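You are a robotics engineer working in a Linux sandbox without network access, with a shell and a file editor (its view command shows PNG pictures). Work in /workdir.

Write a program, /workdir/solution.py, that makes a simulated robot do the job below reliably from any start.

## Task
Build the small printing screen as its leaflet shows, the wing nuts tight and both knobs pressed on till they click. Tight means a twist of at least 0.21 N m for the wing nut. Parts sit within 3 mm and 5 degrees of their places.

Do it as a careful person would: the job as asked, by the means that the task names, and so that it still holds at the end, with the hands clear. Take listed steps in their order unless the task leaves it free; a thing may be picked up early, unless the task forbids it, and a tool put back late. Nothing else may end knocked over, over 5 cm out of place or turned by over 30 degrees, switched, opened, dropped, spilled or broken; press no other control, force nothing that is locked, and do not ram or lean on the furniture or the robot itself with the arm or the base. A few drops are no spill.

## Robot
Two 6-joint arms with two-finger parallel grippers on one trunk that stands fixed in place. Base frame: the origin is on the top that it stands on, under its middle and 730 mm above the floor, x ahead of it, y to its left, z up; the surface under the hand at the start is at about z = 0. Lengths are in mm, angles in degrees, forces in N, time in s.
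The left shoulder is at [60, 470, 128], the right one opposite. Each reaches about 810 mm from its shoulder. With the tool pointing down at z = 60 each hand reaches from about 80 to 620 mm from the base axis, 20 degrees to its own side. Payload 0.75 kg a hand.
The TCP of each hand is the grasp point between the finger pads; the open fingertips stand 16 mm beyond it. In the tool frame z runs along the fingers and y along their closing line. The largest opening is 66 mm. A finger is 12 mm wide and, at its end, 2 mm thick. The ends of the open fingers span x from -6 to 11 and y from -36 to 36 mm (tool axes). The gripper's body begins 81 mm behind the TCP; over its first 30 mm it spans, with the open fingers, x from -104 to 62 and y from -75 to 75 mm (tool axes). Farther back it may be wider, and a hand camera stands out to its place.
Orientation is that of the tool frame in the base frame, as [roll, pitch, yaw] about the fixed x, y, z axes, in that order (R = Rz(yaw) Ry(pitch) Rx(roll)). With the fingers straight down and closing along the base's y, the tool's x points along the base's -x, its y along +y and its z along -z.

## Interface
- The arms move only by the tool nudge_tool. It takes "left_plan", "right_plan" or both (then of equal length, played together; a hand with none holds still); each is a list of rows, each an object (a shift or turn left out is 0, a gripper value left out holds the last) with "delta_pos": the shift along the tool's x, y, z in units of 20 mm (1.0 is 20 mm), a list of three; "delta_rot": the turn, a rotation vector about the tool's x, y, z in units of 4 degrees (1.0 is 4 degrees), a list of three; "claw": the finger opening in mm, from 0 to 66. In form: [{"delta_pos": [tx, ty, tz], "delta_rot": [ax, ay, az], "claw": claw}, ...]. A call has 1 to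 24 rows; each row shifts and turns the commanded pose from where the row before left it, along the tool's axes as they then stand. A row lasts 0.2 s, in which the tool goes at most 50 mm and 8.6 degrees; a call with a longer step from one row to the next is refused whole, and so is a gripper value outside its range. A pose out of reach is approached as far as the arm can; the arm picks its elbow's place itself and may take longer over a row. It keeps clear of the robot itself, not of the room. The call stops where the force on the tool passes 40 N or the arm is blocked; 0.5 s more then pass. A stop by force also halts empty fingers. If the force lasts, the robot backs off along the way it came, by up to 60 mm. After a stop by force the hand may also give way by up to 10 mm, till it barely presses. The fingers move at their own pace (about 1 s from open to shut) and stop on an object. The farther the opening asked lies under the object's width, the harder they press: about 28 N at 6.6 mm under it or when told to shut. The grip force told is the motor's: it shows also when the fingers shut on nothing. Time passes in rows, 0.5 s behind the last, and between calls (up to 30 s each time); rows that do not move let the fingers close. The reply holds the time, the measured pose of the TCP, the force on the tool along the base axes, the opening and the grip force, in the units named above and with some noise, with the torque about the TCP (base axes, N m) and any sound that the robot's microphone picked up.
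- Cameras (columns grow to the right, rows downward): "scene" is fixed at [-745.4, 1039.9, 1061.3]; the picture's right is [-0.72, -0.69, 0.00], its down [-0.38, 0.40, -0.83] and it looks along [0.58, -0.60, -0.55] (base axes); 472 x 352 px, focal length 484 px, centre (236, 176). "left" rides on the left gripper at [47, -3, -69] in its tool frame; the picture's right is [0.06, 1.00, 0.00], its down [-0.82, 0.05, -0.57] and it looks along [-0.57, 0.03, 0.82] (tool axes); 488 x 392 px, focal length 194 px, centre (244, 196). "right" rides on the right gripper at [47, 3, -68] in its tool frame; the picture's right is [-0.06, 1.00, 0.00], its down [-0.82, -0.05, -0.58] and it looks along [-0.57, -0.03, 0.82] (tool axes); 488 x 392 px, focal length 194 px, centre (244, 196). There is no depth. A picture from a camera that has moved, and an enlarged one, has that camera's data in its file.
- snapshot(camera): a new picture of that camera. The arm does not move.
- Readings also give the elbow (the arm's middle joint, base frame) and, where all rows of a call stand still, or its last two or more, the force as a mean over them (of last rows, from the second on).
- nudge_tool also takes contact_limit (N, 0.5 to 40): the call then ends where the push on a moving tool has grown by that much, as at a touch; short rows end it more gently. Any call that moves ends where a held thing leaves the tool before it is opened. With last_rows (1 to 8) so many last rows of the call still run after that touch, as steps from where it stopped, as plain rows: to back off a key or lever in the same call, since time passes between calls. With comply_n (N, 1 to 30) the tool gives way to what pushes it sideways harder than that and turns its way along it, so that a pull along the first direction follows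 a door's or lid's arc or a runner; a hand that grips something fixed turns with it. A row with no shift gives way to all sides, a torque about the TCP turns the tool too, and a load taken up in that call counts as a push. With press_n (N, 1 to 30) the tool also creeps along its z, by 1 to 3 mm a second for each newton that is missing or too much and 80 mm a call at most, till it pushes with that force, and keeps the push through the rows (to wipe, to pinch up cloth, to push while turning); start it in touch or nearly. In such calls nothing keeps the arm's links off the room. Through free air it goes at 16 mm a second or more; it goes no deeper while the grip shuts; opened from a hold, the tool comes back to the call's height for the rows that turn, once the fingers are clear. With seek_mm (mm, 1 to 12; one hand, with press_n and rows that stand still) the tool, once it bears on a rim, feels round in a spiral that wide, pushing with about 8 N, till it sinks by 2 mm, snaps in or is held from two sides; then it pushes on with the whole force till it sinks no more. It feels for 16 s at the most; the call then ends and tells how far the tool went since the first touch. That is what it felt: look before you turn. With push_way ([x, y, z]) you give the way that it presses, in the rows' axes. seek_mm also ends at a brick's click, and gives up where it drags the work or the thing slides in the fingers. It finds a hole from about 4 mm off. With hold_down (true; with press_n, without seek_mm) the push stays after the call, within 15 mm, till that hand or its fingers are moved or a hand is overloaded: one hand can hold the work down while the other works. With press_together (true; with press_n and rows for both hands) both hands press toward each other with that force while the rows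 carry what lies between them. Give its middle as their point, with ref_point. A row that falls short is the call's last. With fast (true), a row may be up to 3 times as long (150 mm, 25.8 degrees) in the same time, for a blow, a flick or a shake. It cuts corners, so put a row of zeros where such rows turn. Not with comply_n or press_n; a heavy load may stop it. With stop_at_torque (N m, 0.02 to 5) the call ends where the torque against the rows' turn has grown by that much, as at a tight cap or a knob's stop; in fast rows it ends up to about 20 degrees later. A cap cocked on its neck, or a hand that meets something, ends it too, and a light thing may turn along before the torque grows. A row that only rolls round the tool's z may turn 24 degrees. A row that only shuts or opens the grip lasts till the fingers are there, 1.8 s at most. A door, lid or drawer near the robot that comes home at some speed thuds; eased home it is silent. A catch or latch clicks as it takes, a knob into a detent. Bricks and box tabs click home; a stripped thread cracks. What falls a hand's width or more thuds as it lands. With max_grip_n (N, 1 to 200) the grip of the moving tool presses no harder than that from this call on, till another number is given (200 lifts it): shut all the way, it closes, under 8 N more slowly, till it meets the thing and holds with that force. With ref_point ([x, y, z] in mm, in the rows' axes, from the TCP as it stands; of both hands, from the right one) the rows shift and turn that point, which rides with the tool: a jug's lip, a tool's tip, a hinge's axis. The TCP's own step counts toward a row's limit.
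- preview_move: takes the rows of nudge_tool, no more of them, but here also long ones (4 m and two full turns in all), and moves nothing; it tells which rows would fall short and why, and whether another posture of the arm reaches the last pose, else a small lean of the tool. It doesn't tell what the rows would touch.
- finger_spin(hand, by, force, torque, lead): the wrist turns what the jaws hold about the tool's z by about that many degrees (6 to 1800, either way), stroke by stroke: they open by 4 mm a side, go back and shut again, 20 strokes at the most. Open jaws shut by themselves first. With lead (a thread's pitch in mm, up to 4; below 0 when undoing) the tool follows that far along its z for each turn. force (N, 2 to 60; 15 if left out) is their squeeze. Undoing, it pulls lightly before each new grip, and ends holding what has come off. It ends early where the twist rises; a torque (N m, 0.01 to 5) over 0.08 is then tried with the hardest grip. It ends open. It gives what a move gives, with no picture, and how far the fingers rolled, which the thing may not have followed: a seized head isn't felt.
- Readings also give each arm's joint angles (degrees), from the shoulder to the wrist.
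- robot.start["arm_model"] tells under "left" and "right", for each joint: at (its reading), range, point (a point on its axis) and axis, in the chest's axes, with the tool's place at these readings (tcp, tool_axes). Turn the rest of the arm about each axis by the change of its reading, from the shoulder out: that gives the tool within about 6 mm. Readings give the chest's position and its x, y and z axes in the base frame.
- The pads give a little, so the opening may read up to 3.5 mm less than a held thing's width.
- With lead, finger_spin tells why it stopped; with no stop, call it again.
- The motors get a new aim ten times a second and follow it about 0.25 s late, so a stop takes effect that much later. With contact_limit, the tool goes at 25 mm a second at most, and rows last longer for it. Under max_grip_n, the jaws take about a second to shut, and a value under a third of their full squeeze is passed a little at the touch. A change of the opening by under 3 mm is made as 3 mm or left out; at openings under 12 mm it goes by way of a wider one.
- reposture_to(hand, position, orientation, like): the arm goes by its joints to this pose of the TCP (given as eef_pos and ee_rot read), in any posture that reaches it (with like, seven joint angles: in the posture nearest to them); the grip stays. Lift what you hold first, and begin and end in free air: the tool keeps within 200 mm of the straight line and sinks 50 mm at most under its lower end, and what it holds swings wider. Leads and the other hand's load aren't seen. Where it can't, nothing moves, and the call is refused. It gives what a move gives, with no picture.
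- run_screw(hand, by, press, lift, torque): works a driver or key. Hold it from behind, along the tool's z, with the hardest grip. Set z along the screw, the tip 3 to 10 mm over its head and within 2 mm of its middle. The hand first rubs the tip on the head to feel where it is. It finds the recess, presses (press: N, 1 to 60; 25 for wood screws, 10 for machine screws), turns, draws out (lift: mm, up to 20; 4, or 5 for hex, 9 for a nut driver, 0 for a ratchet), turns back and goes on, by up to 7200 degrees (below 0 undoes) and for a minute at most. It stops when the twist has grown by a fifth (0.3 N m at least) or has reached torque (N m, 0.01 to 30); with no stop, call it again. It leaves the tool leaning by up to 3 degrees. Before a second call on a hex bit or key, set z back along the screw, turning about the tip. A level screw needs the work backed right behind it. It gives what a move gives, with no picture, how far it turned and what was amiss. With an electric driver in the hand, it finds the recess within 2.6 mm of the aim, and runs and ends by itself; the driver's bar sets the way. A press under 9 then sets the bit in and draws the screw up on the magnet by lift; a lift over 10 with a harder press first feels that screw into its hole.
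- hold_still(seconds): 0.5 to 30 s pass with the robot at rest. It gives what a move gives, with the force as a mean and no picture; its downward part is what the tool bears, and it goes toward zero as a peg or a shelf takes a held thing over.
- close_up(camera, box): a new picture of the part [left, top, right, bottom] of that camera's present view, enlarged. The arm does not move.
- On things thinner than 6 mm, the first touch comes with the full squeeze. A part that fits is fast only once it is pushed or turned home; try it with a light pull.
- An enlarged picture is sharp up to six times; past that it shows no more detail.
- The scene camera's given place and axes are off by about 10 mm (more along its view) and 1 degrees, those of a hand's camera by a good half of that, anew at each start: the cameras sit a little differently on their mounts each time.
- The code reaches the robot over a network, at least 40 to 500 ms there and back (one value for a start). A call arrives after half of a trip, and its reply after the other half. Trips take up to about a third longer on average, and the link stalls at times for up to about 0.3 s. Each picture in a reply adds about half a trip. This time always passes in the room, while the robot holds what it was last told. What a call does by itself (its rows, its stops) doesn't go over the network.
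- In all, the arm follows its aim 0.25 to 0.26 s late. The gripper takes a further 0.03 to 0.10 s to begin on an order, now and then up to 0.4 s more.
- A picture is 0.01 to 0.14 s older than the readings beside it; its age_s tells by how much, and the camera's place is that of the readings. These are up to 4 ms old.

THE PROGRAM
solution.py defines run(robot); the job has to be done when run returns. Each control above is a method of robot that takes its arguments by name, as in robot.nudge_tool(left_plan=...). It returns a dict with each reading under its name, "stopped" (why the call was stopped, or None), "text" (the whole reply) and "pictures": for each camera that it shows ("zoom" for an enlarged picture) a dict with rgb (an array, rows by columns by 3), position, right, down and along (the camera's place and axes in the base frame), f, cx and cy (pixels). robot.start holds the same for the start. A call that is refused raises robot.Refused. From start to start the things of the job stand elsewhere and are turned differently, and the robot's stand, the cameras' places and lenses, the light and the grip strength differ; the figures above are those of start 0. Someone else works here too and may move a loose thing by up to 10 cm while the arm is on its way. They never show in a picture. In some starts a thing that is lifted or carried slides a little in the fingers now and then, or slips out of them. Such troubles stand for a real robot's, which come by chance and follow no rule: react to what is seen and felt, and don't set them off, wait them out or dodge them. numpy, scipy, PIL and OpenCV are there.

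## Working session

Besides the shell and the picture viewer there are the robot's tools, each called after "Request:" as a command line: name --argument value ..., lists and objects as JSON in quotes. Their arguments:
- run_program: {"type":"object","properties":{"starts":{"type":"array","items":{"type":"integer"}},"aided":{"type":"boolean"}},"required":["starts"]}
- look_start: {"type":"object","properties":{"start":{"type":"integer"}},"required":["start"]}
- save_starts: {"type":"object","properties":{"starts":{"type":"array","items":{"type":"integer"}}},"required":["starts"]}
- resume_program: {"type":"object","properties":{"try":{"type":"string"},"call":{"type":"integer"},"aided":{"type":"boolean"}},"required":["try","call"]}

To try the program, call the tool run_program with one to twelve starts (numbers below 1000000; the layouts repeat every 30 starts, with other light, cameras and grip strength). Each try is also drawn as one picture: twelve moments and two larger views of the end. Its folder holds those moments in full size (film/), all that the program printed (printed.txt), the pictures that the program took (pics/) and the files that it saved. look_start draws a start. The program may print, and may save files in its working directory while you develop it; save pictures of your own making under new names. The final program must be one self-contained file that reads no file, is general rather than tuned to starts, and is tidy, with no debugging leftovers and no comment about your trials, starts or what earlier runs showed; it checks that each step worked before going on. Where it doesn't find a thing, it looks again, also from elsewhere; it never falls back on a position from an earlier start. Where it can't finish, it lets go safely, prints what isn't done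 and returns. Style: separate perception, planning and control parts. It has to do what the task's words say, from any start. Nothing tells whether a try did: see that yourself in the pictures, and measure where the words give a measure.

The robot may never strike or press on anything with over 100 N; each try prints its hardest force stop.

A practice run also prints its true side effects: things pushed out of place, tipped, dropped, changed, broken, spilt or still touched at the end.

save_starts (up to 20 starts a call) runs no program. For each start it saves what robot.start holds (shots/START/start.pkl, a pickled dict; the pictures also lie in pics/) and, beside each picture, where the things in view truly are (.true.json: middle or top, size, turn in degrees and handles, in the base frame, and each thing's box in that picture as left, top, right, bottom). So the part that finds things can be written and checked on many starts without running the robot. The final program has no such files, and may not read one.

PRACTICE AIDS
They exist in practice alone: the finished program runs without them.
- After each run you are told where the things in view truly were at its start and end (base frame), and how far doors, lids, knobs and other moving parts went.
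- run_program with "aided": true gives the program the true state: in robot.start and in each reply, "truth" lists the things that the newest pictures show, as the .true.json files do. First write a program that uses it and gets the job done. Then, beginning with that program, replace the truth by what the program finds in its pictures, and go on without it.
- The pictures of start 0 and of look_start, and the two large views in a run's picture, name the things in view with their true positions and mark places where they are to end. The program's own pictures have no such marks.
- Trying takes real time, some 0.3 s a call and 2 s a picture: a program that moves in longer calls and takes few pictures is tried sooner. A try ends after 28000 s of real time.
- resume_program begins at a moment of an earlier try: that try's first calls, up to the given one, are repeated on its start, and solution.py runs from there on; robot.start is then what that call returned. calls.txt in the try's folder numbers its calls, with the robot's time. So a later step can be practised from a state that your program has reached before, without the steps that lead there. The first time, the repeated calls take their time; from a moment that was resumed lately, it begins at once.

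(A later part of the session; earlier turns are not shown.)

```bash
cd /workdir && cut -c1-420 runs/016_start0/replies.txt | tail -14; python3 - <<'EOF'
import sys; sys.path.insert(0,'/workdir/dev')
from dv import *
for n,kw,r in pickle.load(open('runs/016_start0/calls.pkl','rb')):
    if 'left_plan' in kw: print(len(kw['left_plan']),r['clock'],r['left_joint angles'],r['stopped'])
EOF
```

```text
74 nudge_tool left t=122.5 rows=7 {} p=[353.2, 452.3, 270.2] F=[-4.8, -0.7, -3.5] M=[-0.03, -0.15, 0.01] gap=66.0 0.2 ['stops so far: 1, the hardest at 40 N']
75 nudge_tool right t=123.7 rows=24 {} p=[235.4, -168.7, 59.2] F=[-1.5, -2.6, -0.2] M=[0.12, -0.09, 0.03] gap=66.0 0.1 ['right hand out of reach, approached as far as the arm can: row 3 (row 3: joint 4 at its end (1 is at the shoulder); short by 11.0 mm and 2.0 degrees)', 'stops so far: 1, the hardest at 40 N']
76 nudge_tool right t=125.0 rows=4 {} p=[192.6, -171.9, 61.6] F=[2.1, 4.1, -1.6] M=[-0.21, 0.05, -0.09] gap=66.0 0.1 ['stops so far: 1, the hardest at 40 N']
78 nudge_tool right t=130.6 rows=24 {} p=[258.1, -159.4, 23.8] F=[17.2, -2.1, 17.3] M=[-0.11, -0.06, -0.09] gap=62.5 0.0 ['stops so far: 1, the hardest at 40 N']
79 nudge_tool right t=131.8 rows=9 {} p=[179.5, -154.6, 20.0] F=[8.8, 2.0, 6.5] M=[-0.12, 0.1, -0.14] gap=64.3 0.1 ["right hand out of reach, approached as far as the arm can: row 3 (row 3: the arm would meet the robot's body; short by 27.0 mm and 5.0 degrees)", 'stops so far: 1, the hardest at 40 N']
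81 nudge_tool right t=133.0 rows=24 {} p=[181.1, -147.4, 21.5] F=[0.4, 2.1, 0.2] M=[-0.03, 0.07, -0.05] gap=66.0 0.1 ['stops so far: 2, the hardest at 54 N', 'stopped in row 3 (right hand): the force on the tool passed its limit at 54 N (the readings are from after the stop); the commanded pose is now the measured one']
82 nudge_tool right t=138.5 rows=24 {} p=[217.7, -152.3, 49.5] F=[0.7, 0.4, -4.1] M=[0.17, -0.09, 0.01] gap=66.0 0.0 ['stops so far: 2, the hardest at 54 N']
83 nudge_tool right t=142.1 rows=15 {} p=[482.1, -360.7, 241.0] F=[-9.1, -1.5, -3.5] M=[-0.05, -0.18, 0.0] gap=66.0 0.2 ['stops so far: 2, the hardest at 54 N']
85 nudge_tool right t=144.6 rows=9 {} p=[386.9, -180.7, 242.7] F=[-4.7, -3.6, -3.2] M=[0.13, -0.05, 0.04] gap=66.0 0.1 ['stops so far: 2, the hardest at 54 N']
87 nudge_tool right t=147.0 rows=8 {} p=[225.3, -65.4, 242.0] F=[1.1, 2.5, 2.1] M=[-0.09, 0.11, -0.01] gap=66.0 0.1 ['stops so far: 2, the hardest at 54 N']
89 nudge_tool right t=149.1 rows=7 {} p=[136.5, -186.1, 242.7] F=[1.7, 5.8, 2.9] M=[-0.18, 0.04, 0.0] gap=66.0 0.0 ['stops so far: 2, the hardest at 54 N']
91 nudge_tool right t=151.4 rows=8 {} p=[288.1, -283.5, 241.1] F=[-3.1, -1.2, -2.8] M=[-0.07, 0.04, -0.01] gap=66.0 0.0 ['stops so far: 2, the hardest at 54 N']
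93 nudge_tool right t=153.1 rows=6 {} p=[228.0, -334.1, 234.5] F=[-0.4, -0.7, -0.9] M=[-0.15, 0.09, 0.04] gap=66.0 0.0 ['the right upper arm leant on something, up to 44 N', 'hardest press of base, trunk or arm so far: 43 N', 'stops so far: 3, the hardest at 54 N', 'stopped in row 5 (right hand): the arm was blocked (upper arm on something outside); the commanded pose is now the measured one']
94 nudge_tool right t=155.1 rows=7 {} p=[356.8, -430.9, 275.6] F=[-4.4, -0.4, -3.3] M=[0.05, -0.21, 0.0] gap=66.0 0.1 ['the right upper arm leant on something, up to 8 N', 'hardest press of base, trunk or arm so far: 43 N', 'stops so far: 3, the hardest at 54 N']
9 3.2 [8.0, -10.8, 0.0, 94.1, -0.3, 96.9, 0.1] None
15 10.7 [60.6, 11.9, 0.0, 76.5, 0.2, 76.5, -0.3] None
2 12.5 [60.6, 11.9, 0.0, 76.5, 0.2, 76.0, -0.3] None
8 15.0 [47.0, 46.4, 0.0, 36.8, 19.3, 102.5, -10.7] None
11 18.1 [74.0, 46.9, 0.0, 36.9, -23.9, 101.9, 8.6] None
23 20.0 [76.7, 35.2, 0.0, 57.7, -26.2, 90.0, -8.3] None
24 25.9 [69.9, 13.0, 0.0, 105.3, -24.9, 43.2, 57.1] None
16 27.5 [76.8, 12.9, 0.0, 105.5, -36.3, 47.7, 51.6] None
24 33.3 [60.4, 20.7, 0.0, 110.1, -12.6, 16.7, 165.6] None
24 34.5 [63.4, 19.7, 0.0, 112.1, -28.3, 14.8, 174.6] None
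4 35.9 [63.7, 19.4, 0.0, 111.2, -18.8, 17.6, 158.0] None
24 37.4 [63.8, 20.4, 0.0, 110.9, -22.5, 14.6, 174.6] None
24 38.4 [63.2, 20.9, 0.0, 109.6, -17.8, 15.3, 174.8] None
1 39.1 [63.2, 20.9, 0.0, 109.6, -18.0, 15.3, 174.8] None
16 40.3 [63.2, 21.3, 0.0, 109.3, -19.3, 15.4, 174.8] None
24 41.5 [62.5, 26.8, 0.0, 101.5, -17.7, 15.8, 174.9] None
3 42.7 [63.7, 25.4, 0.0, 104.0, -23.1, 13.7, 174.5] None
24 97.1 [55.4, 33.2, 0.0, 90.2, -3.0, 22.8, 176.0] None
15 97.8 [55.4, 33.2, 0.0, 90.2, -3.3, 22.7, 175.8] stopped in row 1 (left hand): the force on the tool passed its limit at 40 N (the readings are from after the stop); the commanded pose is now the measured one
24 103.2 [-28.3, -11.2, 0.0, 101.3, -1.2, 91.4, -1.1] None
2 104.1 [-28.9, -11.5, 0.0, 101.1, -1.2, 91.9, -2.5] None
8 106.4 [-15.4, 25.8, 0.0, 53.0, -1.1, 114.4, -1.8] None
9 109.0 [11.8, 26.3, 0.0, 50.8, -1.3, 115.8, -1.4] None
9 111.5 [39.1, 26.4, 0.0, 50.9, -1.4, 115.6, -1.6] None
9 114.0 [65.4, 26.1, 0.0, 49.7, -2.2, 116.4, -1.3] None
7 116.1 [72.2, -12.3, 0.0, 100.1, -1.9, 92.0, -1.6] None
8 118.4 [36.7, -12.2, 0.0, 100.6, -1.5, 92.2, -2.3] None
6 120.3 [36.2, -31.3, 0.0, 116.4, -1.4, 95.3, -2.4] None
7 122.5 [4.3, -11.4, 0.0, 94.5, -1.1, 97.9, -2.3] None
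```

```bash
cd /workdir && grep "out of reach" runs/016_start0/replies.txt | sed 's/F=.*gap=//' | cut -c1-330; python3 - <<'EOF'
import sys; sys.path.insert(0,'/workdir/dev')
from dv import *
st=pickle.load(open('shots/0/start.pkl','rb')); print(st['arm_model']['left']); print(st['text'][-900:] if 'text' in st else list(st))
EOF
python3 dev/mont.py pics/m.png 3 1 shots/{4,9,14,19,23,27}/pics/000_scene.png
```

```text
13 nudge_tool left t=20.0 rows=23 {} p=[263.8, -8.1, 145.2] 66.0 0.0 ["left hand out of reach, approached as far as the arm can: row 5 (row 5: the arm would meet the robot's body; short by 8.0 mm and 7.0 degrees)"]
16 nudge_tool left t=27.5 rows=16 {} p=[247.8, 50.9, 96.2] 66.0 0.1 ["left hand out of reach, approached as far as the arm can: row 5 (row 5: the arm would meet the robot's body; short by 6.0 mm and 5.0 degrees)"]
19 nudge_tool left t=34.5 rows=24 {} p=[303.2, 38.4, 27.9] 65.2 0.1 ['left hand out of reach, approached as far as the arm can: row 3 (row 3: joint 6 at its end (1 is at the shoulder); short by 6.0 mm and 3.0 degrees)']
22 nudge_tool left t=37.4 rows=24 {} p=[297.9, 29.8, 27.6] 66.0 0.0 ['left hand out of reach, approached as far as the arm can: row 3 (row 3: joint 6 at its end (1 is at the shoulder); short by 6.0 mm and 8.0 degrees)']
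23 nudge_tool left t=38.4 rows=24 {} p=[301.8, 27.0, 28.6] 66.0 0.1 ['left hand out of reach, approached as far as the arm can: row 1 (row 1: joint 6 at its end (1 is at the shoulder); short by 3.0 mm and 4.0 degrees)']
26 nudge_tool left t=40.3 rows=16 {} p=[304.0, 26.1, 27.6] 66.0 0.1 ['left hand out of reach, approached as far as the arm can: row 1 (row 1: joint 6 at its end (1 is at the shoulder); short by 20.0 mm and 6.0 degrees)']
28 nudge_tool left t=41.5 rows=24 {} p=[325.3, -3.3, 23.2] 65.5 0.0 ['left hand out of reach, approached as far as the arm can: row 2 (row 2: joint 6 at its end (1 is at the shoulder); short by 38.0 mm and 2.0 degrees)']
38 nudge_tool right t=59.1 rows=10 {} p=[259.2, -27.6, 160.7] 66.0 0.1 ["right hand out of reach, approached as far as the arm can: row 4 (row 4: the arm would meet the robot's body; short by 12.0 mm and 5.0 degrees)"]
40 nudge_tool right t=62.0 rows=13 {} p=[302.4, -95.9, 159.4] 66.0 0.0 ['right hand out of reach, approached as far as the arm can: row 10 (row 10: joint 6 at its end (1 is at the shoulder); short by 6.0 mm and 4.0 degrees)']
42 nudge_tool right t=63.1 rows=24 {} p=[308.3, -99.4, 161.8] 66.0 0.0 ['right hand out of reach, approached as far as the arm can: row 1 (row 1: joint 6 at its end (1 is at the shoulder); short by 6.0 mm and 3.0 degrees)']
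53 nudge_tool right t=94.7 rows=24 {} p=[170.9, -171.2, 87.2] 66.0 0.1 ["right hand out of reach, approached as far as the arm can: row 18 (row 18: the arm would meet the robot's body; short by 35.0 mm and 4.0 degrees)"]
54 nudge_tool right t=95.5 rows=3 {} p=[170.8, -171.0, 87.3] 66.0 0.1 ["right hand out of reach, approached as far as the arm can: row 1 (row 1: the arm would meet the robot's body; short by 38.0 mm and 4.0 degrees)"]
55 nudge_tool left t=97.1 rows=24 {} p=[390.2, -2.0, 15.8] 66.0 0.2 ['left hand out of reach, approached as far as the arm can: row 5 (row 5: joint 6 at its end (1 is at the shoulder); short by 19.0 mm and 5.0 degrees)']
75 nudge_tool right t=123.7 rows=24 {} p=[235.4, -168.7, 59.2] 66.0 0.1 ['right hand out of reach, approached as far as the arm can: row 3 (row 3: joint 4 at its end (1 is at the shoulder); short by 11.0 mm and 2.0 degrees)', 'stops so far: 1, the hardest at 40 N']
79 nudge_tool right t=131.8 rows=9 {} p=[179.5, -154.6, 20.0] 64.3 0.1 ["right hand out of reach, approached as far as the arm can: row 3 (row 3: the arm would meet the robot's body; short by 27.0 mm and 5.0 degrees)", 'stops so far: 1, the hardest at 40 N']
{'at': [41.59, 10.81, 0.0, 80.35, 0.06, 89.7, 41.34], 'range': [[-175.0, 175.0], [-104.0, 70.0], [0.0, 0.0], [2.0, 178.0], [-175.0, 175.0], [-105.0, 126.0], [-175.0, 175.0]], 'point': [[60.0, 470.0, -48.0], [60.0, 470.0, 0.0], [60.0, 470.0, 0.0], [145.8, 393.8, 283.5], [295.4, 261.1, 279.5], [370.2, 194.7, 277.5], [368.9, 195.7, 172.7]], 'axis': [[0.0, 0.0, -1.0], [0.6638, 0.7479, 0.0], [0.0, 0.0, 0.0], [0.6638, 0.7479, 0.0], [-0.7478, 0.6636, 0.0203], [0.6638, 0.7479, -0.0011], [0.012, -0.0091, 0.9999]], 'slides': [False, False, False, False, False, False, False], 'tcp': [367.9, 196.5, 77.7], 'tool_axes': [[-0.9999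, 0.0035, 0.0112], [0.0036, 1.0, 0.0091], [-0.0112, 0.0091, -0.9999]]}
clock: 0.0
left_eef_pos: [367.8, 196.7, 205.6]
left_ee_rot: [179.5, -0.6, 179.8]
left_contact_force: [0.1, 0.2, -1.1]
left_moment: [0.0, 0.0, -0.01]
left_finger_gap: 66.0
left_finger_force: 0.2
left_joint angles: [41.6, 10.8, 0.0, 80.3, 0.1, 89.7, 41.3]
left_elbow: [146.1, 393.9, 412.0]
right_eef_pos: [266.7, -109.8, 205.9]
right_ee_rot: [-179.4, -0.3, -179.7]
right_contact_force: [-0.2, -0.4, -0.1]
right_moment: [0.02, 0.01, 0.02]
right_finger_gap: 66.0
right_finger_force: 0.2
right_joint angles: [60.2, 11.4, 0.0, 79.5, -0.1, 89.8, 59.8]
right_elbow: [118.8, -368.1, 410.1]
chest position: [-0.1, 0.0, 127.9]
chest axes: [[1.0, 0.0004, 0.0], [-0.0004, 1.0, 0.0], [0.0, 0.0, 1.0]]
```

View /workdir/pics/m.png

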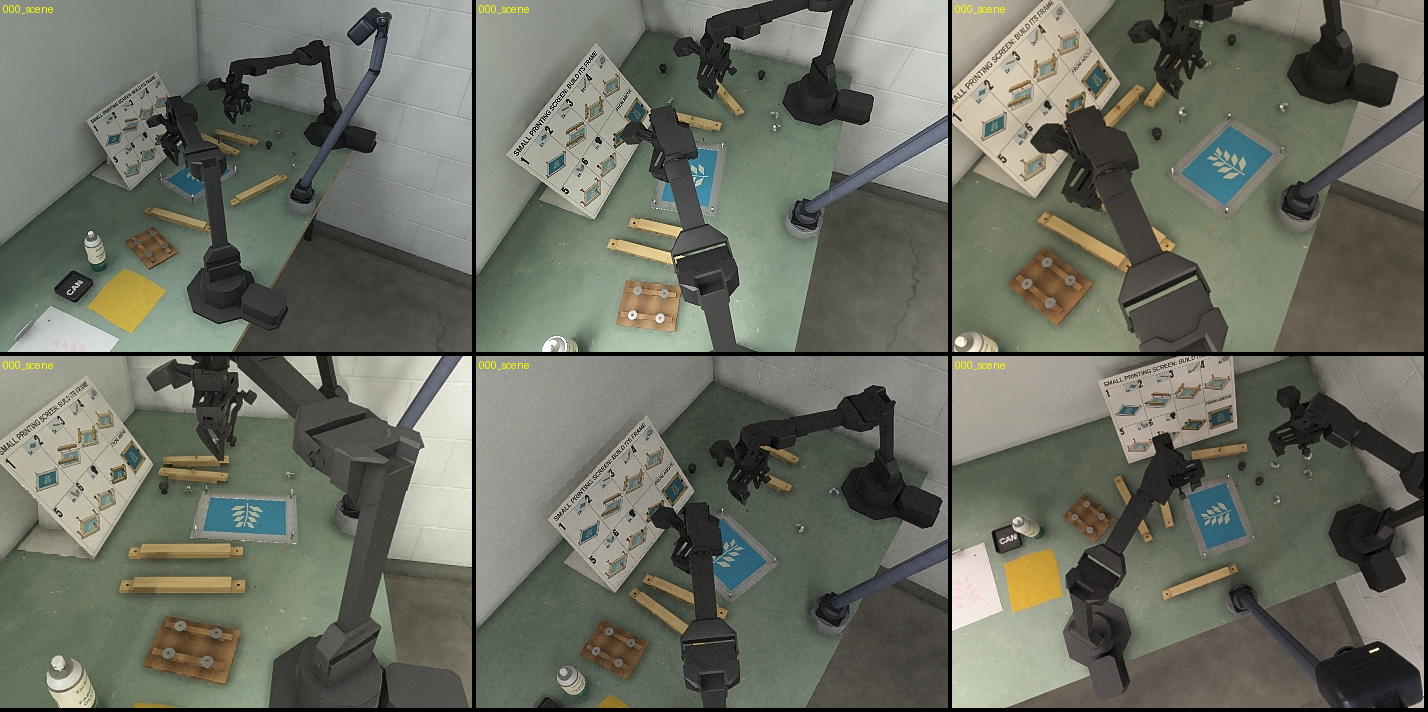

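```bash
cd /workdir && cat > dev/t_probe.py <<'EOF'
import pickle,re
def run(robot):
    arms={s:Arm(robot,s) for s in ('left','right')}
    for A in arms.values():
        A.sync(); A.swing(from_shoulder(A.side,8,300,270))
    rng=np.random.default_rng(0); out=[]
    for n in range(260):
        A=arms[('left','right')[n%2]]; sg=-1 if A.side=='left' else 1
        r=rng.uniform(300,560); z=rng.choice([15,40,100,200]); turn=rng.uniform(-160,160); lean=rng.choice([0,0,0,-25,25,40]) 
        Ts=[from_shoulder(A.side,az,r,z,turn,lean) for az in np.r_[45,np.linspace(52,92,21)]]
        if not all(within_limits(solve_joints(A.side,T),2) for T in Ts): continue
        mid=from_shoulder(A.side,25,300,200,turn/2,0); rows=[]; c=A.command
        for T in [mid]+Ts:
            D=inverse(c)@T; c=T; rows.append(dict(delta_pos=(D[:3,3]/20).tolist(),delta_rot=(vector_of(D[:3,:3])/4).tolist()))
        rep=robot.preview_move(**{A.side+'_plan':rows})
        if len(out)<3: print({k:v for k,v in rep.items() if k!='pictures'})
        out.append((A.side,Ts,rep['text'],(r,z,turn,lean)))
    pickle.dump(out,open('log.pkl','wb'))
EOF
python3 dev/build.py dev/t_probe.py
```

```text
(no output)
```

Request:
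run_program --starts '[0]' --aided true

```text
start 0: the program ran to its end; ended at 28 s after 241 calls; force stops 0; side effects: none; picture: runs/017_start0/film.png
truly, at the start (base frame, mm): stencil panel middle [302.0, 39.0, 15.0], turned -86.0 degrees; long frame bar middle [410.0, 227.0, 10.0], turned 0.0 degrees; short frame bar middle [203.0, -177.0, 16.0], turned 25.0 degrees; long frame bar middle [355.0, 299.0, 10.0], turned 2.0 degrees; short frame bar middle [498.0, -103.0, 16.0], turned 93.0 degrees; washer middle [257.0, 419.0, 18.0], turned -126.0 degrees; washer middle [349.0, 426.0, 18.0], turned -126.0 degrees; washer middle [314.0, 378.0, 18.0], turned -126.0 degrees; lifting knob middle [287.0, -350.0, 15.0], turned 67.0 degrees; lifting knob middle [447.0, -238.0, 15.0], turned -149.0 degrees; wing nut middle [398.0, -145.0, 7.0], turned 154.0 degrees; wing nut middle [415.0, -447.0, 7.0], turned 91.0 degrees; wing nut middle [341.0, -263.0, 7.0], turned -162.0 degrees; washer rest middle [303.0, 422.0, 9.0], turned -126.0 degrees; screen leaflet middle [661.0, 40.0, 133.0], turned -88.0 degrees; can middle [450.0, 568.0, 68.0], turned -90.0 degrees
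truly, at the end (base frame, mm): stencil panel middle [302.0, 39.0, 15.0], turned -86.0 degrees; long frame bar middle [410.0, 227.0, 10.0], turned 0.0 degrees; short frame bar middle [203.0, -177.0, 16.0], turned 25.0 degrees; long frame bar middle [355.0, 299.0, 10.0], turned 2.0 degrees; short frame bar middle [498.0, -103.0, 16.0], turned 93.0 degrees; washer middle [257.0, 419.0, 18.0], turned -126.0 degrees; washer middle [349.0, 426.0, 18.0], turned -126.0 degrees; washer middle [314.0, 378.0, 18.0], turned -126.0 degrees; lifting knob middle [287.0, -350.0, 15.0], turned 67.0 degrees; lifting knob middle [447.0, -238.0, 15.0], turned -149.0 degrees; wing nut middle [398.0, -145.0, 7.0], turned 154.0 degrees; wing nut middle [490.0, -345.0, 7.0], turned 163.0 degrees; wing nut middle [415.0, -447.0, 7.0], turned 91.0 degrees; wing nut middle [341.0, -263.0, 7.0], turned -162.0 degrees; can middle [450.0, 568.0, 68.0], turned -90.0 degrees; washer rest middle [303.0, 422.0, 9.0], turned -126.0 degrees
8, 19, 20, 21, 22, 23 (row 15: the arm would meet the robot's body; short by 17.0 mm and 2.0 degrees; no clear posture reaches the last pose from here)", 'truth': [{'name': 'stencil panel', 'centre': [302.0, 39.0, 15.0], 'size': [260.0, 200.0, 30.0], 'yaw': -86.0, 'tilt': 0, 'foot_top_z': [0.0, 30.0]}, {'name': 'long frame bar', 'centre': [410.0, 227.0, 10.0], 'size': [260.0, 28.0, 20.0], 'yaw': 0.0, 'tilt': 0, 'foot_top_z': [0.0, 20.0]}, {'name': 'short frame bar', 'centre': [203.0, -177.0, 16.0], 'size': [200.0, 28.0, 32.0], 'yaw': 25.0, 'tilt': 0, 'foot_top_z': [0.0, 32.0]}, {'name': 'long frame bar', 'centre': [355.0, 299.0, 10.0], 'size': [260.0, 28.0, 20.0], 'yaw': 2.0, 'tilt': 0, 'foot_top_z': [0.0, 20.0]}, {'name': 'short frame bar', 'centre': [498.0, -103.0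, 16.0], 'size': [200.0, 28.0, 32.0], 'yaw': 93.0, 'tilt': 0, 'foot_top_z': [0.0, 32.0]}, {'name': 'washer', 'centre': [257.0, 419.0, 18.0], 'size': [22.0, 22.0, 2.0], 'yaw': -126.0, 'tilt': 0, 'foot_top_z': [17.0, 20.0]}, {'name': 'washer', 'centre': [349.0, 426.0, 18.0], 'size': [22.0, 22.0, 2.0], 'yaw': -126.0, 'tilt': 0, 'foot_top_z': [17.0, 20.0]}, {'name': 'washer', 'centre': [314.0, 378.0, 18.0], 'size': [22.0, 22.0, 2.0], 'yaw': -126.0, 'tilt': 0, 'foot_top_z': [17.0, 20.0]}, {'name': 'lifting knob', 'centre': [287.0, -350.0, 15.0], 'size': [28.0, 28.0, 30.0], 'yaw': 67.0, 'tilt': 0, 'foot_top_z': [0.0, 30.0]}, {'name': 'lifting knob', 'centre': [447.0, -238.0, 15.0], 'size': [28.0, 28.0, 30.0], 'yaw': -149.0, 'tilt': 0, 'foot_top_z': [0.0, 30.0]}, {'name': 'wing nut', 'centre': [398.0, -145.0, 7.0], 'size': [33.0, 14.0, 18.0], 'yaw': 154.0, 'tilt': 90, 'foot_top_z': [0.0, 14.0]}, {'name': 'wing nut', 'centre': [415.0, -447.0, 7.0], 'size': [33.0, 14.0, 18.0], 'yaw': 91.0, 'tilt': 90, 'foot_top_z': [0.0, 14.0]}, {'name': 'wing nut', 'centre': [341.0, -263.0, 7.0], 'size': [33.0, 14.0, 18.0], 'yaw': -162.0, 'tilt': 90, 'foot_top_z': [0.0, 14.0]}, {'name': 'can', 'centre': [450.0, 568.0, 68.0], 'size': [51.0, 51.0, 135.0], 'yaw': -90.0, 'tilt': 0, 'foot_top_z': [0.0, 135.0]}, {'name': 'washer rest', 'centre': [303.0, 422.0, 9.0], 'size': [110.0, 150.0, 17.0], 'yaw': -126.0, 'tilt': 0, 'foot_top_z': [0.0, 17.0]}, {'name': 'calico', 'centre': [298.0, 623.0, 1.0], 'corners': [[209.0, 544.0, 1.0], [376.0, 537.0, 1.0], [382.0, 704.0, 1.0], [214.0, 711.0, 1.0]], 'top_z': 2.0, 'own_corners': [[214.0, 711.0, 1.0], [209.0, 544.0, 1.0], [376.0, 537.0, 1.0], [382.0, 704.0, 1.0]], 'lies_open': 1.0}]}
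```

```bash
cd /workdir && python3 - <<'EOF'
import sys,re; sys.path.insert(0,'/workdir/dev')
from dv import *
out=pickle.load(open('runs/017_start0/log.pkl','rb')); print(len(out)); 
for o in out[:3]: print(o[2][:250])
ok=[];bad=[]
for side,Ts,txt,par in out:
    m=re.search(r'\(row (\d+): ([^;]*);',txt)
    k=int(m.group(1))-2 if m else len(Ts)
    if m and 'body' not in m.group(2): print(m.group(0),par); continue
    if k<=0: print('early',txt[:150],par); continue
    ok+=[(side,T) for T in Ts[max(0,k-2):k]]
    if m: bad.append((side,Ts[k],par))
def feats(side,T):
    q=solve_joints(side,T);_,P,_=chain(side,q)
    d=lambda X: np.hypot(X[...,0],X[...,1]).min()
    return [d(T[:3,3]),d(P[3]),d(np.linspace(P[2],P[3],20)),d(body_points(side,q)[:8])]
print(len(ok),len(bad))
F=np.array([feats(s,T) for s,T,_ in bad]); G=np.array([feats(s,T) for s,T in ok])
print('bad pct',np.percentile(F,[0,10,50,90,100],axis=0)); print('ok min',G.min(0))
o=np.argsort(-F[:,3])
for i in o[:14]: s,T,par=bad[i]; print(s,F[i],T[:3,3],np.array(par))
pickle.dump((ok,bad),open('dev/probe.pkl','wb'))
EOF
```

```text
237
left hand would fall short: row 16, 17, 18, 19, 20, 21, 22, 23 (row 16: the arm would meet the robot's body; short by 10.0 mm and 1.0 degrees; no clear posture reaches the last pose from here)
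right hand would fall short: row 21, 22, 23 (row 21: the arm would meet the robot's body; short by 8.0 mm and 1.0 degrees; no clear posture reaches the last pose from here; it does with the tool turned by [10.0, 9.0, -6.0] degrees about the base axes
left hand would fall short: row 15, 16, 17, 18, 19, 20, 21, 22, 23 (row 15: the arm would meet the robot's body; short by 17.0 mm and 2.0 degrees; no clear posture reaches the last pose from here)
474 232
bad pct [[ 64.22 147.45 147.27   9.11]
 [109.38 156.44 153.06  44.42]
 [173.05 170.   158.3   88.41]
 [253.96 204.21 202.16 142.51]
 [313.48 272.85 272.85 188.5 ]]
ok min [ 79.08 163.02 163.02  21.82]
left [305.47 177.06 177.06 188.5 ] [223.72 208.   100.  ] [308.95 100.   101.56  40.  ]
left [263.48 254.14 254.14 179.85] [186.31 186.31 200.  ] [310.53 200.    36.6   25.  ]
right [300.32 172.25 172.25 178.5 ] [ 246.37 -171.75  100.  ] [351.69 100.   -96.11  40.  ]
left [252.14 266.73 266.73 177.44] [202.18 150.66 200.  ] [349.56 200.    20.61  40.  ]
left [288.47 160.05 160.05 173.44] [233.78 169.    40.  ] [347.57  40.    96.29  40.  ]
right [313.48 194.3  194.3  169.56] [ 245.74 -194.62   40.  ] [332.16  40.   -77.4   40.  ]
left [271.58 187.45 187.45 169.28] [199.2  184.61 100.  ] [317.53 100.   102.79  25.  ]
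right [264.24 179.95 179.95 165.  ] [ 212.88 -156.54   40.  ] [348.75  40.   -97.57  25.  ]
right [300.35 176.79 176.79 163.17] [ 262.68 -145.65   15.  ] [382.47  15.   -74.97  40.  ]
left [286.59 242.21 242.21 162.88] [201.6 203.7  40. ] [301.61  40.    56.51  25.  ]
right [257.91 233.84 233.84 158.  ] [ 193.18 -170.88  100.  ] [327.43 100.   136.69 -25.  ]
right [299.95 180.24 180.24 157.2 ] [ 255.44 -157.22   40.  ] [368.82  40.   -73.39  40.  ]
left [213.05 213.05 213.05 155.03] [122.91 174.02  15.  ] [ 302.59   15.   -134.84    0.  ]
left [305.01 205.12 163.72 154.04] [303.59 -29.43  40.  ] [555.67  40.    89.04  40.  ]
```

```bash
cd /workdir && python3 - <<'EOF'
import sys,re; sys.path.insert(0,'/workdir/dev')
from dv import *
ok,bad=pickle.load(open('dev/probe.pkl','rb'))
def prep(L):
    Ts=np.array([l[1] for l in L]); fore=np.array([np.linspace(*chain(l[0],solve_joints(l[0],l[1]))[1][[2,3]],10) for l in L]); return Ts,fore
O=prep(ok[1::2]);B=prep(bad)
def clear(x,D):
    Ts,fore=D; bx,by,rf=x[:3]
    d=lambda X: np.hypot(np.maximum(np.abs(X[...,0])-bx,0),np.maximum(np.abs(X[...,1])-by,0))
    c=[d(fore).min(1)-rf]
    for p in x[3:].reshape(-1,4):
        for m in (1,-1): c.append(d(Ts[:,:3,:3]@(p[:3]*[1,m,1])+Ts[:,:3,3])-p[3])
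    return np.min(c,0)
rng=np.random.default_rng(0);best=None
for t in range(12):
    x0=np.r_[rng.uniform(0,80,2),100,np.array([[-70,0,-120,100],[60,0,-100,100],[0,40,-80,80]])+rng.normal(0,20,(3,4))][:0] if 0 else np.r_[rng.uniform(0,80,2),100,(np.array([[-70,10,-120,100],[60,10,-100,100],[0,40,-80,80]])+rng.normal(0,20,(3,4))).ravel()]
    o=least_squares(lambda x:np.r_[np.maximum(clear(x,B),0),.5*np.minimum(clear(x,O),0)],x0,loss='soft_l1',f_scale=3)
    if best is None or o.cost<best.cost: best=o
x=best.x;print(best.cost,x[:3],x[3:].reshape(-1,4)); print(np.percentile(clear(x,B),[50,90,99,100]),np.percentile(clear(x,O),[0,1,10,50]))
EOF
```

```text
14.363931099231882 [-1858.55  -208.3   2022.05] [[ 255.88  191.46 -272.6   414.32]
 [  72.12  102.65 -280.53   41.58]
 [-169.66   67.81 -162.45  169.82]]
[-4.4  -2.04 -0.53  6.58] [-1.89 -1.37  0.61  3.63]
```

```bash
cd /workdir && cat > /tmp/p.py <<'EOF'
import sys,re; sys.path.insert(0,'/workdir/dev')
from dv import *
ok,bad=pickle.load(open('dev/probe.pkl','rb'))
def prep(L):
    Ts=np.array([l[1] for l in L]); fore=np.array([np.linspace(*chain(l[0],solve_joints(l[0],l[1]))[1][[2,3]],10) for l in L]); return Ts,fore
O=prep(ok[1::2]);B=prep(bad)
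def clear(x,D,allc=False):
    Ts,fore=D; rf=x[0]
    d=lambda X: np.hypot(X[...,0],X[...,1])
    c=[d(fore).min(1)-rf]
    for p in x[1:].reshape(-1,4):
        c.append(np.minimum(*[d(Ts[:,:3,:3]@(p[:3]*[1,m,1])+Ts[:,:3,3])-p[3] for m in (1,-1)]))
    return np.array(c) if allc else np.min(c,0)
rng=np.random.default_rng(0);best=None
for t in range(10):
    x0=np.r_[160,(np.array([[-70,10,-120,100],[60,10,-100,100]])+rng.normal(0,20,(2,4))).ravel()]
    o=least_squares(lambda x:np.r_[np.maximum(clear(x,B),0),.5*np.minimum(clear(x,O),0),(x-x0)*.01],x0,loss='soft_l1',f_scale=3)
    if best is None or o.cost<best.cost: best=o
x=best.x;print(best.cost,x[:1],x[1:].reshape(-1,4)); print(np.percentile(clear(x,B),[50,90,99,100]),np.percentile(clear(x,O),[0,1,10,50])); print(np.bincount(clear(x,B,True).argmin(0)))
EOF
python3 /tmp/p.py
```

```text
2427.4375785370285 [175.12] [[-172.12   83.76  -16.63   25.44]
 [ -26.18  274.83  -20.31   87.79]]
[-17.57  13.76  44.24  67.09] [-32.66 -25.54  -9.4   -2.68]
[206   8  18]
```

```bash
cd /workdir && cat > /tmp/p.py <<'EOF'
import sys,re; sys.path.insert(0,'/workdir/dev')
from dv import *
ok,bad=pickle.load(open('dev/probe.pkl','rb'))
def prep(L):
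    Ts=np.array([l[1] for l in L]); fore=np.array([np.linspace(*chain(l[0],solve_joints(l[0],l[1]))[1][[2,3]],10) for l in L]); return Ts,fore
O=prep(ok[1::2]);B=prep(bad)
def clear(x,D,allc=False):
    Ts,fore=D; rf=x[0]
    d=lambda X: np.hypot(X[...,0]+x[2],np.maximum(np.abs(X[...,1])-x[1],0))-x[2]
    c=[d(fore).min(1)-rf]
    for p in x[3:].reshape(-1,4):
        c.append(np.minimum(*[d(Ts[:,:3,:3]@(p[:3]*[1,m,1])+Ts[:,:3,3])-p[3] for m in (1,-1)]))
    return np.array(c) if allc else np.min(c,0)
rng=np.random.default_rng(0);best=None
for t in range(14):
    x0=np.r_[160,rng.uniform(50,250),0,(np.array([[-70,10,-120,100],[60,10,-100,100]])+rng.normal(0,20,(2,4))).ravel()]
    o=least_squares(lambda x:np.r_[np.maximum(clear(x,B),0),.5*np.minimum(clear(x,O),0),(x-x0)*.01],x0,loss='soft_l1',f_scale=3)
    if best is None or o.cost<best.cost: best=o
x=best.x;print(best.cost,x[:3],x[3:].reshape(-1,4)); print(np.percentile(clear(x,B),[50,90,99,100]),np.percentile(clear(x,O),[0,1,10,50])); print(np.bincount(clear(x,B,True).argmin(0)))
W=B[1][:,-1]; o=np.argsort(np.abs(W[:,1])); print(np.c_[np.abs(W[o,1]),W[o,0],W[o,2]][::8].T.round(0))
EOF
python3 /tmp/p.py
```

```text
16.536346467958385 [121.18 182.63  94.29] [[ -60.03   -6.64 -172.86   73.09]
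 [  17.86  -11.67 -118.91   81.35]]
[-4.71 -2.28 -0.6   6.44] [-2.11 -1.55  0.33  3.84]
[228   4]
[[  0.   5.   8.  14.  16.  23.  26.  30.  33.  36.  39.  42.  46.  52.  56.  62.  71.  79.  84.  91.  98. 108. 119. 131. 142. 148. 158. 173. 195.]
 [160. 159. 162. 163. 159. 158. 154. 159. 167. 174. 152. 151. 170. 147. 152. 151. 149. 143. 142. 141. 139. 140. 131. 132. 130. 128. 126. 123. 122.]
 [215. 215. 240. 400. 281. 221. 240. 221. 400. 221. 300. 400. 215. 196. 281. 281. 193. 300. 300. 300. 400. 168. 253. 300. 215. 400. 300. 240. 196.]]
```

```bash
cd /workdir && python3 - <<'EOF'
s=open('src/f_paths.py').read()
a=s.index('def swing_path'); b=s.index('def from_shoulder')
s=s[:a]+'''def swing_path(side, q0, q1, step=40.0):
    """Joint angles on a way by the joints, raised where the fingertips would dip under both ends."""
    probe = [forward(side, q) for q in np.linspace(q0, q1, 9)]
    moves = np.abs([pose_error(b, a) for a, b in zip(probe, probe[1:])])
    count = 8 * max(np.linalg.norm(moves[:, :3], axis=1).max() / step, np.linalg.norm(moves[:, 3:], axis=1).max() / 7.3)
    path = []
    for t in eased(int(count) + 1):
        q = q0 + t * (q1 - q0)
        T = forward(side, q)
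        dip = probe[0][2, 3] + t * (probe[-1][2, 3] - probe[0][2, 3]) - T[2, 3]
        q[1] -= np.degrees(max(dip, 0) / max(radius_of(side, T[:3, 3]), 150))
        path.append(q)
    return path


class Room:
    """What hands and arms must keep off: the table, the robot's trunk, the leaflet and the side wall."""

    HAND = np.array([(x, y, z) for x in (-104, 62) for y in (-75, 75) for z in (-81, -112)]
                    + [(95, y, z) for y in (-25, 25) for z in (-80, -125)], float)

    def __init__(self):
        self.wall = -575.0

    def clearance(self, side, q):
        T, points, _ = chain(side, q)
        hand = apply(T, self.HAND)
        shoulder_back = SHOULDER[side] + rot_z(q[0]) @ rot_y(q[1]) @ (-25, 0, 320)

        def from_trunk(X):
            return np.hypot(X[:, 0] + 94, np.maximum(np.abs(X[:, 1]) - 183, 0)).min() - 94
        X = np.vstack([hand, apply(T, [(0, 0, FINGERTIP)]), points[3] + (40, 0, 0)])
        leaflet = np.max([np.abs(X[:, 1] - 30) - 270, 545 + 0.55 * X[:, 2] - X[:, 0], X[:, 2] - 290], axis=0)
        return min(hand[:, 2].min() - 4, leaflet.min(),
                   from_trunk(np.linspace(points[2], points[3], 12)) - 126,
                   from_trunk(apply(T, [(-60, 0, -173), (18, 0, -119)])) - 90,
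                   hand[:, 1].min() - self.wall - 8, points[3, 1] - self.wall - 60,
                   shoulder_back[1] - self.wall - 15)

    def reachable(self, side, tool, margin=7.0):
        q = solve_joints(side, tool)
        return within_limits(q, margin) and self.clearance(side, q) > margin


'''+s[b:]
s=s.replace("def panel_views(side, centre, count=9):","def panel_views(room, side, centre, count=9):")
s=s.replace("reachable(side, T) and body_points(side, solve_joints(side, T))[:8, 2].min() > 150:","room.reachable(side, T, 12) and apply(T, Room.HAND)[:, 2].min() > 150:")
open('src/f_paths.py','w').write(s)
s=open('src/h_arm.py').read()
s=s.replace('''    def __init__(self, robot, side):
        self.robot, self.side = robot, side''','''    def __init__(self, robot, side, room):
        self.robot, self.side, self.room = robot, side, room''')
s=s.replace('''        return reply["stopped"]

''','''        return reply["stopped"] or ("out of reach" in reply["text"] and "the hand fell short of a pose")

''')
s=s.replace('''    def send(self, aims, rest=0, claw=None, **options):
        """Plays joint commands; raises Blocked where the robot stops them."""''','''    def send(self, aims, rest=0, claw=None, check=False, **options):
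        """Plays joint commands; raises Blocked where the robot stops them."""''')
s=s.replace('''            batch = rows[k:k + 24]
            stopped = self.play([row for row, _, _ in batch], **options)
''','''            batch = rows[k:k + 24]
            plan = [row for row, _, _ in batch]
            if check and "would fall short" in self.robot.preview_move(**{self.side + "_plan": plan})["text"]:
                raise Blocked("a move would fall short")
            stopped = self.play(plan, **options)
''')
s=s.replace("        self.send(aims, rest, claw)\n","        self.send(aims, rest, claw, check=norm(path[-1] - self.q) > 8)\n")
s=s.replace('''        if path is None:
            raise Blocked("no way to a pose")''','''        ends = min(self.room.clearance(self.side, q) for q in (self.q, path[-1]))
        if min(self.room.clearance(self.side, q) for q in path) < min(ends, 0) - 5:
            raise Blocked("no clear way to a pose")''')
open('src/h_arm.py','w').write(s)
s=open('dev/t_survey.py').read()
s=s.replace("arms={s:Arm(robot,s)","room=Room(); arms={s:Arm(robot,s,room)").replace("panel_views(A.side","panel_views(room,A.side")
s=s.replace("((5,300,0),(-25,300,0),(-12,440,0),(15,440,0),(42,440,0),(68,440,0),(75,300,0),(40,300,0),(40,200,0))","((8,300,0),(8,460,0),(35,460,0),(64,460,0),(66,320,0),(38,320,0))")
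s=s.replace("print('blocked',e); continue","print('blocked',e); A.sync(); continue")
s=s.replace("from_shoulder(s,8,300,270)","from_shoulder(s,12,320,250)")
open('dev/t_survey.py','w').write(s)
EOF
python3 dev/build.py dev/t_survey.py dev/wrap.py; python3 - <<'EOF'
import sys; sys.path.insert(0,'/workdir/dev')
from dv import *
R=Room()
for az,r in ((12,320),(8,300),(8,460),(35,460),(64,460),(66,320),(38,320)):
    for s in ('left','right'):
        q=solve_joints(s,from_shoulder(s,az,r,240,0,-12 if r>400 else 0)); print(az,r,s,q,round(R.clearance(s,q)))
EOF
```

```text
12 320 left [-12.    -7.46  96.2   -0.    91.26   0.  ] 112
12 320 right [12.   -7.46 96.2   0.   91.26 -0.  ] 76
8 300 left [ -8.   -11.22 100.08   0.    91.14  -0.  ] 106
8 300 right [  8.   -11.22 100.08  -0.    91.14   0.  ] 56
8 460 left [ -8.    33.56  38.9    0.   119.53   0.  ] 86
8 460 right [  8.    33.56  38.9   -0.   119.53  -0.  ] 81
35 460 left [-35.    33.56  38.9   -0.   119.53  -0.  ] 132
35 460 right [ 35.    33.56  38.9    0.   119.53   0.  ] 132
64 460 left [-64.    33.56  38.9    0.   119.53   0.  ] 45
64 460 right [ 64.    33.56  38.9   -0.   119.53  -0.  ] 45
66 320 left [-66.    -7.46  96.2   -0.    91.26   0.  ] 38
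66 320 right [66.   -7.46 96.2   0.   91.26 -0.  ] 29
38 320 left [-38.    -7.46  96.2    0.    91.26  -0.  ] 101
38 320 right [38.   -7.46 96.2  -0.   91.26  0.  ] 49
```

Request:
run_program --starts '[0,3,26]' --aided true

```text
start 0: the program ran to its end; ended at 128 s after 111 calls; force stops 0; side effects: none; picture: runs/018_start0/film.png
truly, at the start (base frame, mm): stencil panel middle [302.0, 39.0, 15.0], turned -86.0 degrees; long frame bar middle [410.0, 227.0, 10.0], turned 0.0 degrees; short frame bar middle [203.0, -177.0, 16.0], turned 25.0 degrees; long frame bar middle [355.0, 299.0, 10.0], turned 2.0 degrees; short frame bar middle [498.0, -103.0, 16.0], turned 93.0 degrees; washer middle [257.0, 419.0, 18.0], turned -126.0 degrees; washer middle [349.0, 426.0, 18.0], turned -126.0 degrees; washer middle [314.0, 378.0, 18.0], turned -126.0 degrees; lifting knob middle [287.0, -350.0, 15.0], turned 67.0 degrees; lifting knob middle [447.0, -238.0, 15.0], turned -149.0 degrees; wing nut middle [398.0, -145.0, 7.0], turned 154.0 degrees; wing nut middle [415.0, -447.0, 7.0], turned 91.0 degrees; wing nut middle [341.0, -263.0, 7.0], turned -162.0 degrees; washer rest middle [303.0, 422.0, 9.0], turned -126.0 degrees; screen leaflet middle [661.0, 40.0, 133.0], turned -88.0 degrees; can middle [450.0, 568.0, 68.0], turned -90.0 degrees
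truly, at the end (base frame, mm): stencil panel middle [302.0, 39.0, 15.0], turned -86.0 degrees; long frame bar middle [410.0, 227.0, 10.0], turned 0.0 degrees; short frame bar middle [203.0, -177.0, 16.0], turned 25.0 degrees; long frame bar middle [355.0, 299.0, 10.0], turned 2.0 degrees; short frame bar middle [498.0, -103.0, 16.0], turned 93.0 degrees; washer middle [349.0, 426.0, 18.0], turned -126.0 degrees; washer middle [314.0, 378.0, 18.0], turned -126.0 degrees; lifting knob middle [287.0, -350.0, 15.0], turned 67.0 degrees; lifting knob middle [447.0, -238.0, 15.0], turned -149.0 degrees; wing nut middle [398.0, -145.0, 7.0], turned 154.0 degrees; wing nut middle [490.0, -345.0, 7.0], turned 163.0 degrees; wing nut middle [415.0, -447.0, 7.0], turned 91.0 degrees; wing nut middle [341.0, -263.0, 7.0], turned -162.0 degrees; washer rest middle [303.0, 422.0, 9.0], turned -126.0 degrees; can middle [450.0, 568.0, 68.0], turned -90.0 degrees; calico middle [298.0, 623.0, 1.0], its own corners [[214.0, 711.0, 1.0], [209.0, 544.0, 1.0], [376.0, 537.0, 1.0], [382.0, 704.0, 1.0]], 100% lying open
truly, parts that move: glue can nozzle slides from 0 (shut) to 3 (open) mm: -0 at the start, -0 to -0 on the way, -0 at the end
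fing [np.float64(0.99), np.float64(0.99)] views 18 / 18 miss max 0.8 panel [304.8  36.7 -86. ]

start 3: the program ran to its end; ended at 123 s after 106 calls; force stops 0; side effects: none; picture: runs/018_start3/film.png
truly, at the start (base frame, mm): stencil panel middle [267.0, 51.0, 15.0], turned 6.0 degrees; long frame bar middle [390.0, 232.0, 10.0], turned -3.0 degrees; short frame bar middle [469.0, 38.0, 16.0], turned -85.0 degrees; long frame bar middle [378.0, 302.0, 10.0], turned 171.0 degrees; short frame bar middle [361.0, -487.0, 16.0], turned 151.0 degrees; washer middle [394.0, 457.0, 18.0], turned -85.0 degrees; washer middle [398.0, 398.0, 18.0], turned -85.0 degrees; washer middle [463.0, 463.0, 18.0], turned -85.0 degrees; washer middle [468.0, 403.0, 18.0], turned -85.0 degrees; lifting knob middle [266.0, -354.0, 15.0], turned -50.0 degrees; lifting knob middle [204.0, -122.0, 15.0], turned 140.0 degrees; wing nut middle [339.0, -205.0, 7.0], turned -34.0 degrees; wing nut middle [206.0, -298.0, 7.0], turned 162.0 degrees; wing nut middle [462.0, -241.0, 7.0], turned 111.0 degrees; wing nut middle [327.0, -277.0, 7.0], turned 152.0 degrees; washer rest middle [431.0, 430.0, 9.0], turned -85.0 degrees
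truly, at the end (base frame, mm): stencil panel middle [267.0, 51.0, 15.0], turned 6.0 degrees; long frame bar middle [390.0, 232.0, 10.0], turned -3.0 degrees; short frame bar middle [469.0, 38.0, 16.0], turned -85.0 degrees; long frame bar middle [378.0, 302.0, 10.0], turned 171.0 degrees; short frame bar middle [361.0, -487.0, 16.0], turned 151.0 degrees; washer middle [394.0, 457.0, 18.0], turned -85.0 degrees; washer middle [398.0, 398.0, 18.0], turned -85.0 degrees; washer middle [463.0, 463.0, 18.0], turned -85.0 degrees; washer middle [468.0, 403.0, 18.0], turned -85.0 degrees; lifting knob middle [266.0, -354.0, 15.0], turned -50.0 degrees; lifting knob middle [204.0, -122.0, 15.0], turned 140.0 degrees; wing nut middle [339.0, -205.0, 7.0], turned -34.0 degrees; wing nut middle [206.0, -298.0, 7.0], turned 162.0 degrees; wing nut middle [462.0, -241.0, 7.0], turned 111.0 degrees; wing nut middle [327.0, -277.0, 7.0], turned 152.0 degrees; washer rest middle [431.0, 430.0, 9.0], turned -85.0 degrees
truly, parts that move: glue can nozzle slides from 0 (shut) to 3 (open) mm: -0 at the start, -0 to -0 on the way, -0 at the end
fing [np.float64(0.99), np.float64(0.98)] views 17 / 18 miss max 1.1 panel [273.1  52.    6.7]
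blocked 8 460 a pose is out of reach
blocked 35 460 a pose is out of reach

start 26: the program ran to its end; ended at 155 s after 112 calls; force stops 0; side effects: none; picture: runs/018_start26/film.png
truly, at the start (base frame, mm): stencil panel middle [408.0, 36.0, 15.0], turned -153.0 degrees; long frame bar middle [421.0, 228.0, 10.0], turned 5.0 degrees; short frame bar middle [470.0, -162.0, 16.0], turned 3.0 degrees; long frame bar middle [504.0, 291.0, 10.0], turned 178.0 degrees; short frame bar middle [463.0, -234.0, 16.0], turned -175.0 degrees; washer middle [409.0, 452.0, 18.0], turned -82.0 degrees; washer middle [417.0, 393.0, 18.0], turned -82.0 degrees; washer middle [478.0, 462.0, 18.0], turned -82.0 degrees; washer middle [486.0, 402.0, 18.0], turned -82.0 degrees; lifting knob middle [195.0, -268.0, 15.0], turned 59.0 degrees; lifting knob middle [406.0, -370.0, 15.0], turned -83.0 degrees; wing nut middle [296.0, -410.0, 7.0], turned 145.0 degrees; wing nut middle [268.0, -179.0, 7.0], turned 69.0 degrees; wing nut middle [133.0, -351.0, 7.0], turned 97.0 degrees; screen leaflet middle [684.0, 20.0, 133.0], turned -90.0 degrees; washer rest middle [448.0, 427.0, 9.0], turned -82.0 degrees
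truly, at the end (base frame, mm): stencil panel middle [408.0, 36.0, 15.0], turned -153.0 degrees; long frame bar middle [421.0, 228.0, 10.0], turned 5.0 degrees; short frame bar middle [470.0, -162.0, 16.0], turned 3.0 degrees; long frame bar middle [504.0, 291.0, 10.0], turned 178.0 degrees; short frame bar middle [463.0, -234.0, 16.0], turned -175.0 degrees; washer middle [409.0, 452.0, 18.0], turned -82.0 degrees; washer middle [417.0, 393.0, 18.0], turned -82.0 degrees; washer middle [478.0, 462.0, 18.0], turned -82.0 degrees; washer middle [486.0, 402.0, 18.0], turned -82.0 degrees; lifting knob middle [195.0, -268.0, 15.0], turned 59.0 degrees; lifting knob middle [406.0, -370.0, 15.0], turned -83.0 degrees; wing nut middle [516.0, -308.0, 7.0], turned -113.0 degrees; wing nut middle [296.0, -410.0, 7.0], turned 145.0 degrees; wing nut middle [268.0, -179.0, 7.0], turned 69.0 degrees; wing nut middle [133.0, -351.0, 7.0], turned 97.0 degrees; washer rest middle [448.0, 427.0, 9.0], turned -82.0 degrees
truly, parts that move: glue can nozzle slides from 0 (shut) to 3 (open) mm: -0 at the start, -0 to -0 on the way, -0 at the end
fing [np.float64(0.99), np.float64(0.5)] views 16 / 18 miss max 4.6 panel [ 416.    34.5 -151.9]
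```

```bash
cd /workdir && python3 - <<'EOF'
import sys; sys.path.insert(0,'/workdir/dev')
from dv import *
L=pickle.load(open('runs/018_start26/log.pkl','rb'))
ims=[L['fing'][s][0]['rgb'][...,::-1] for s in ('left','right')]+[d['rgb'][...,::-1] for s,d,g in L['survey'] if s=='right']
sheet(ims,4,scale=.8); print(L['cals']['right'][0][:3,3],[c[3] and round(c[3],2) for c in L['cal']])
EOF
```

```text
[ 47.58   3.99 -68.85] [np.float64(0.88), np.float64(0.91), np.float64(0.87), np.float64(0.88), np.float64(0.89), np.float64(0.89), np.float64(0.88), np.float64(0.9), np.float64(0.88), np.float64(0.79), np.float64(0.83), np.float64(0.84), np.float64(0.85), None, np.float64(0.83), np.float64(0.83), np.float64(0.79), None]
```

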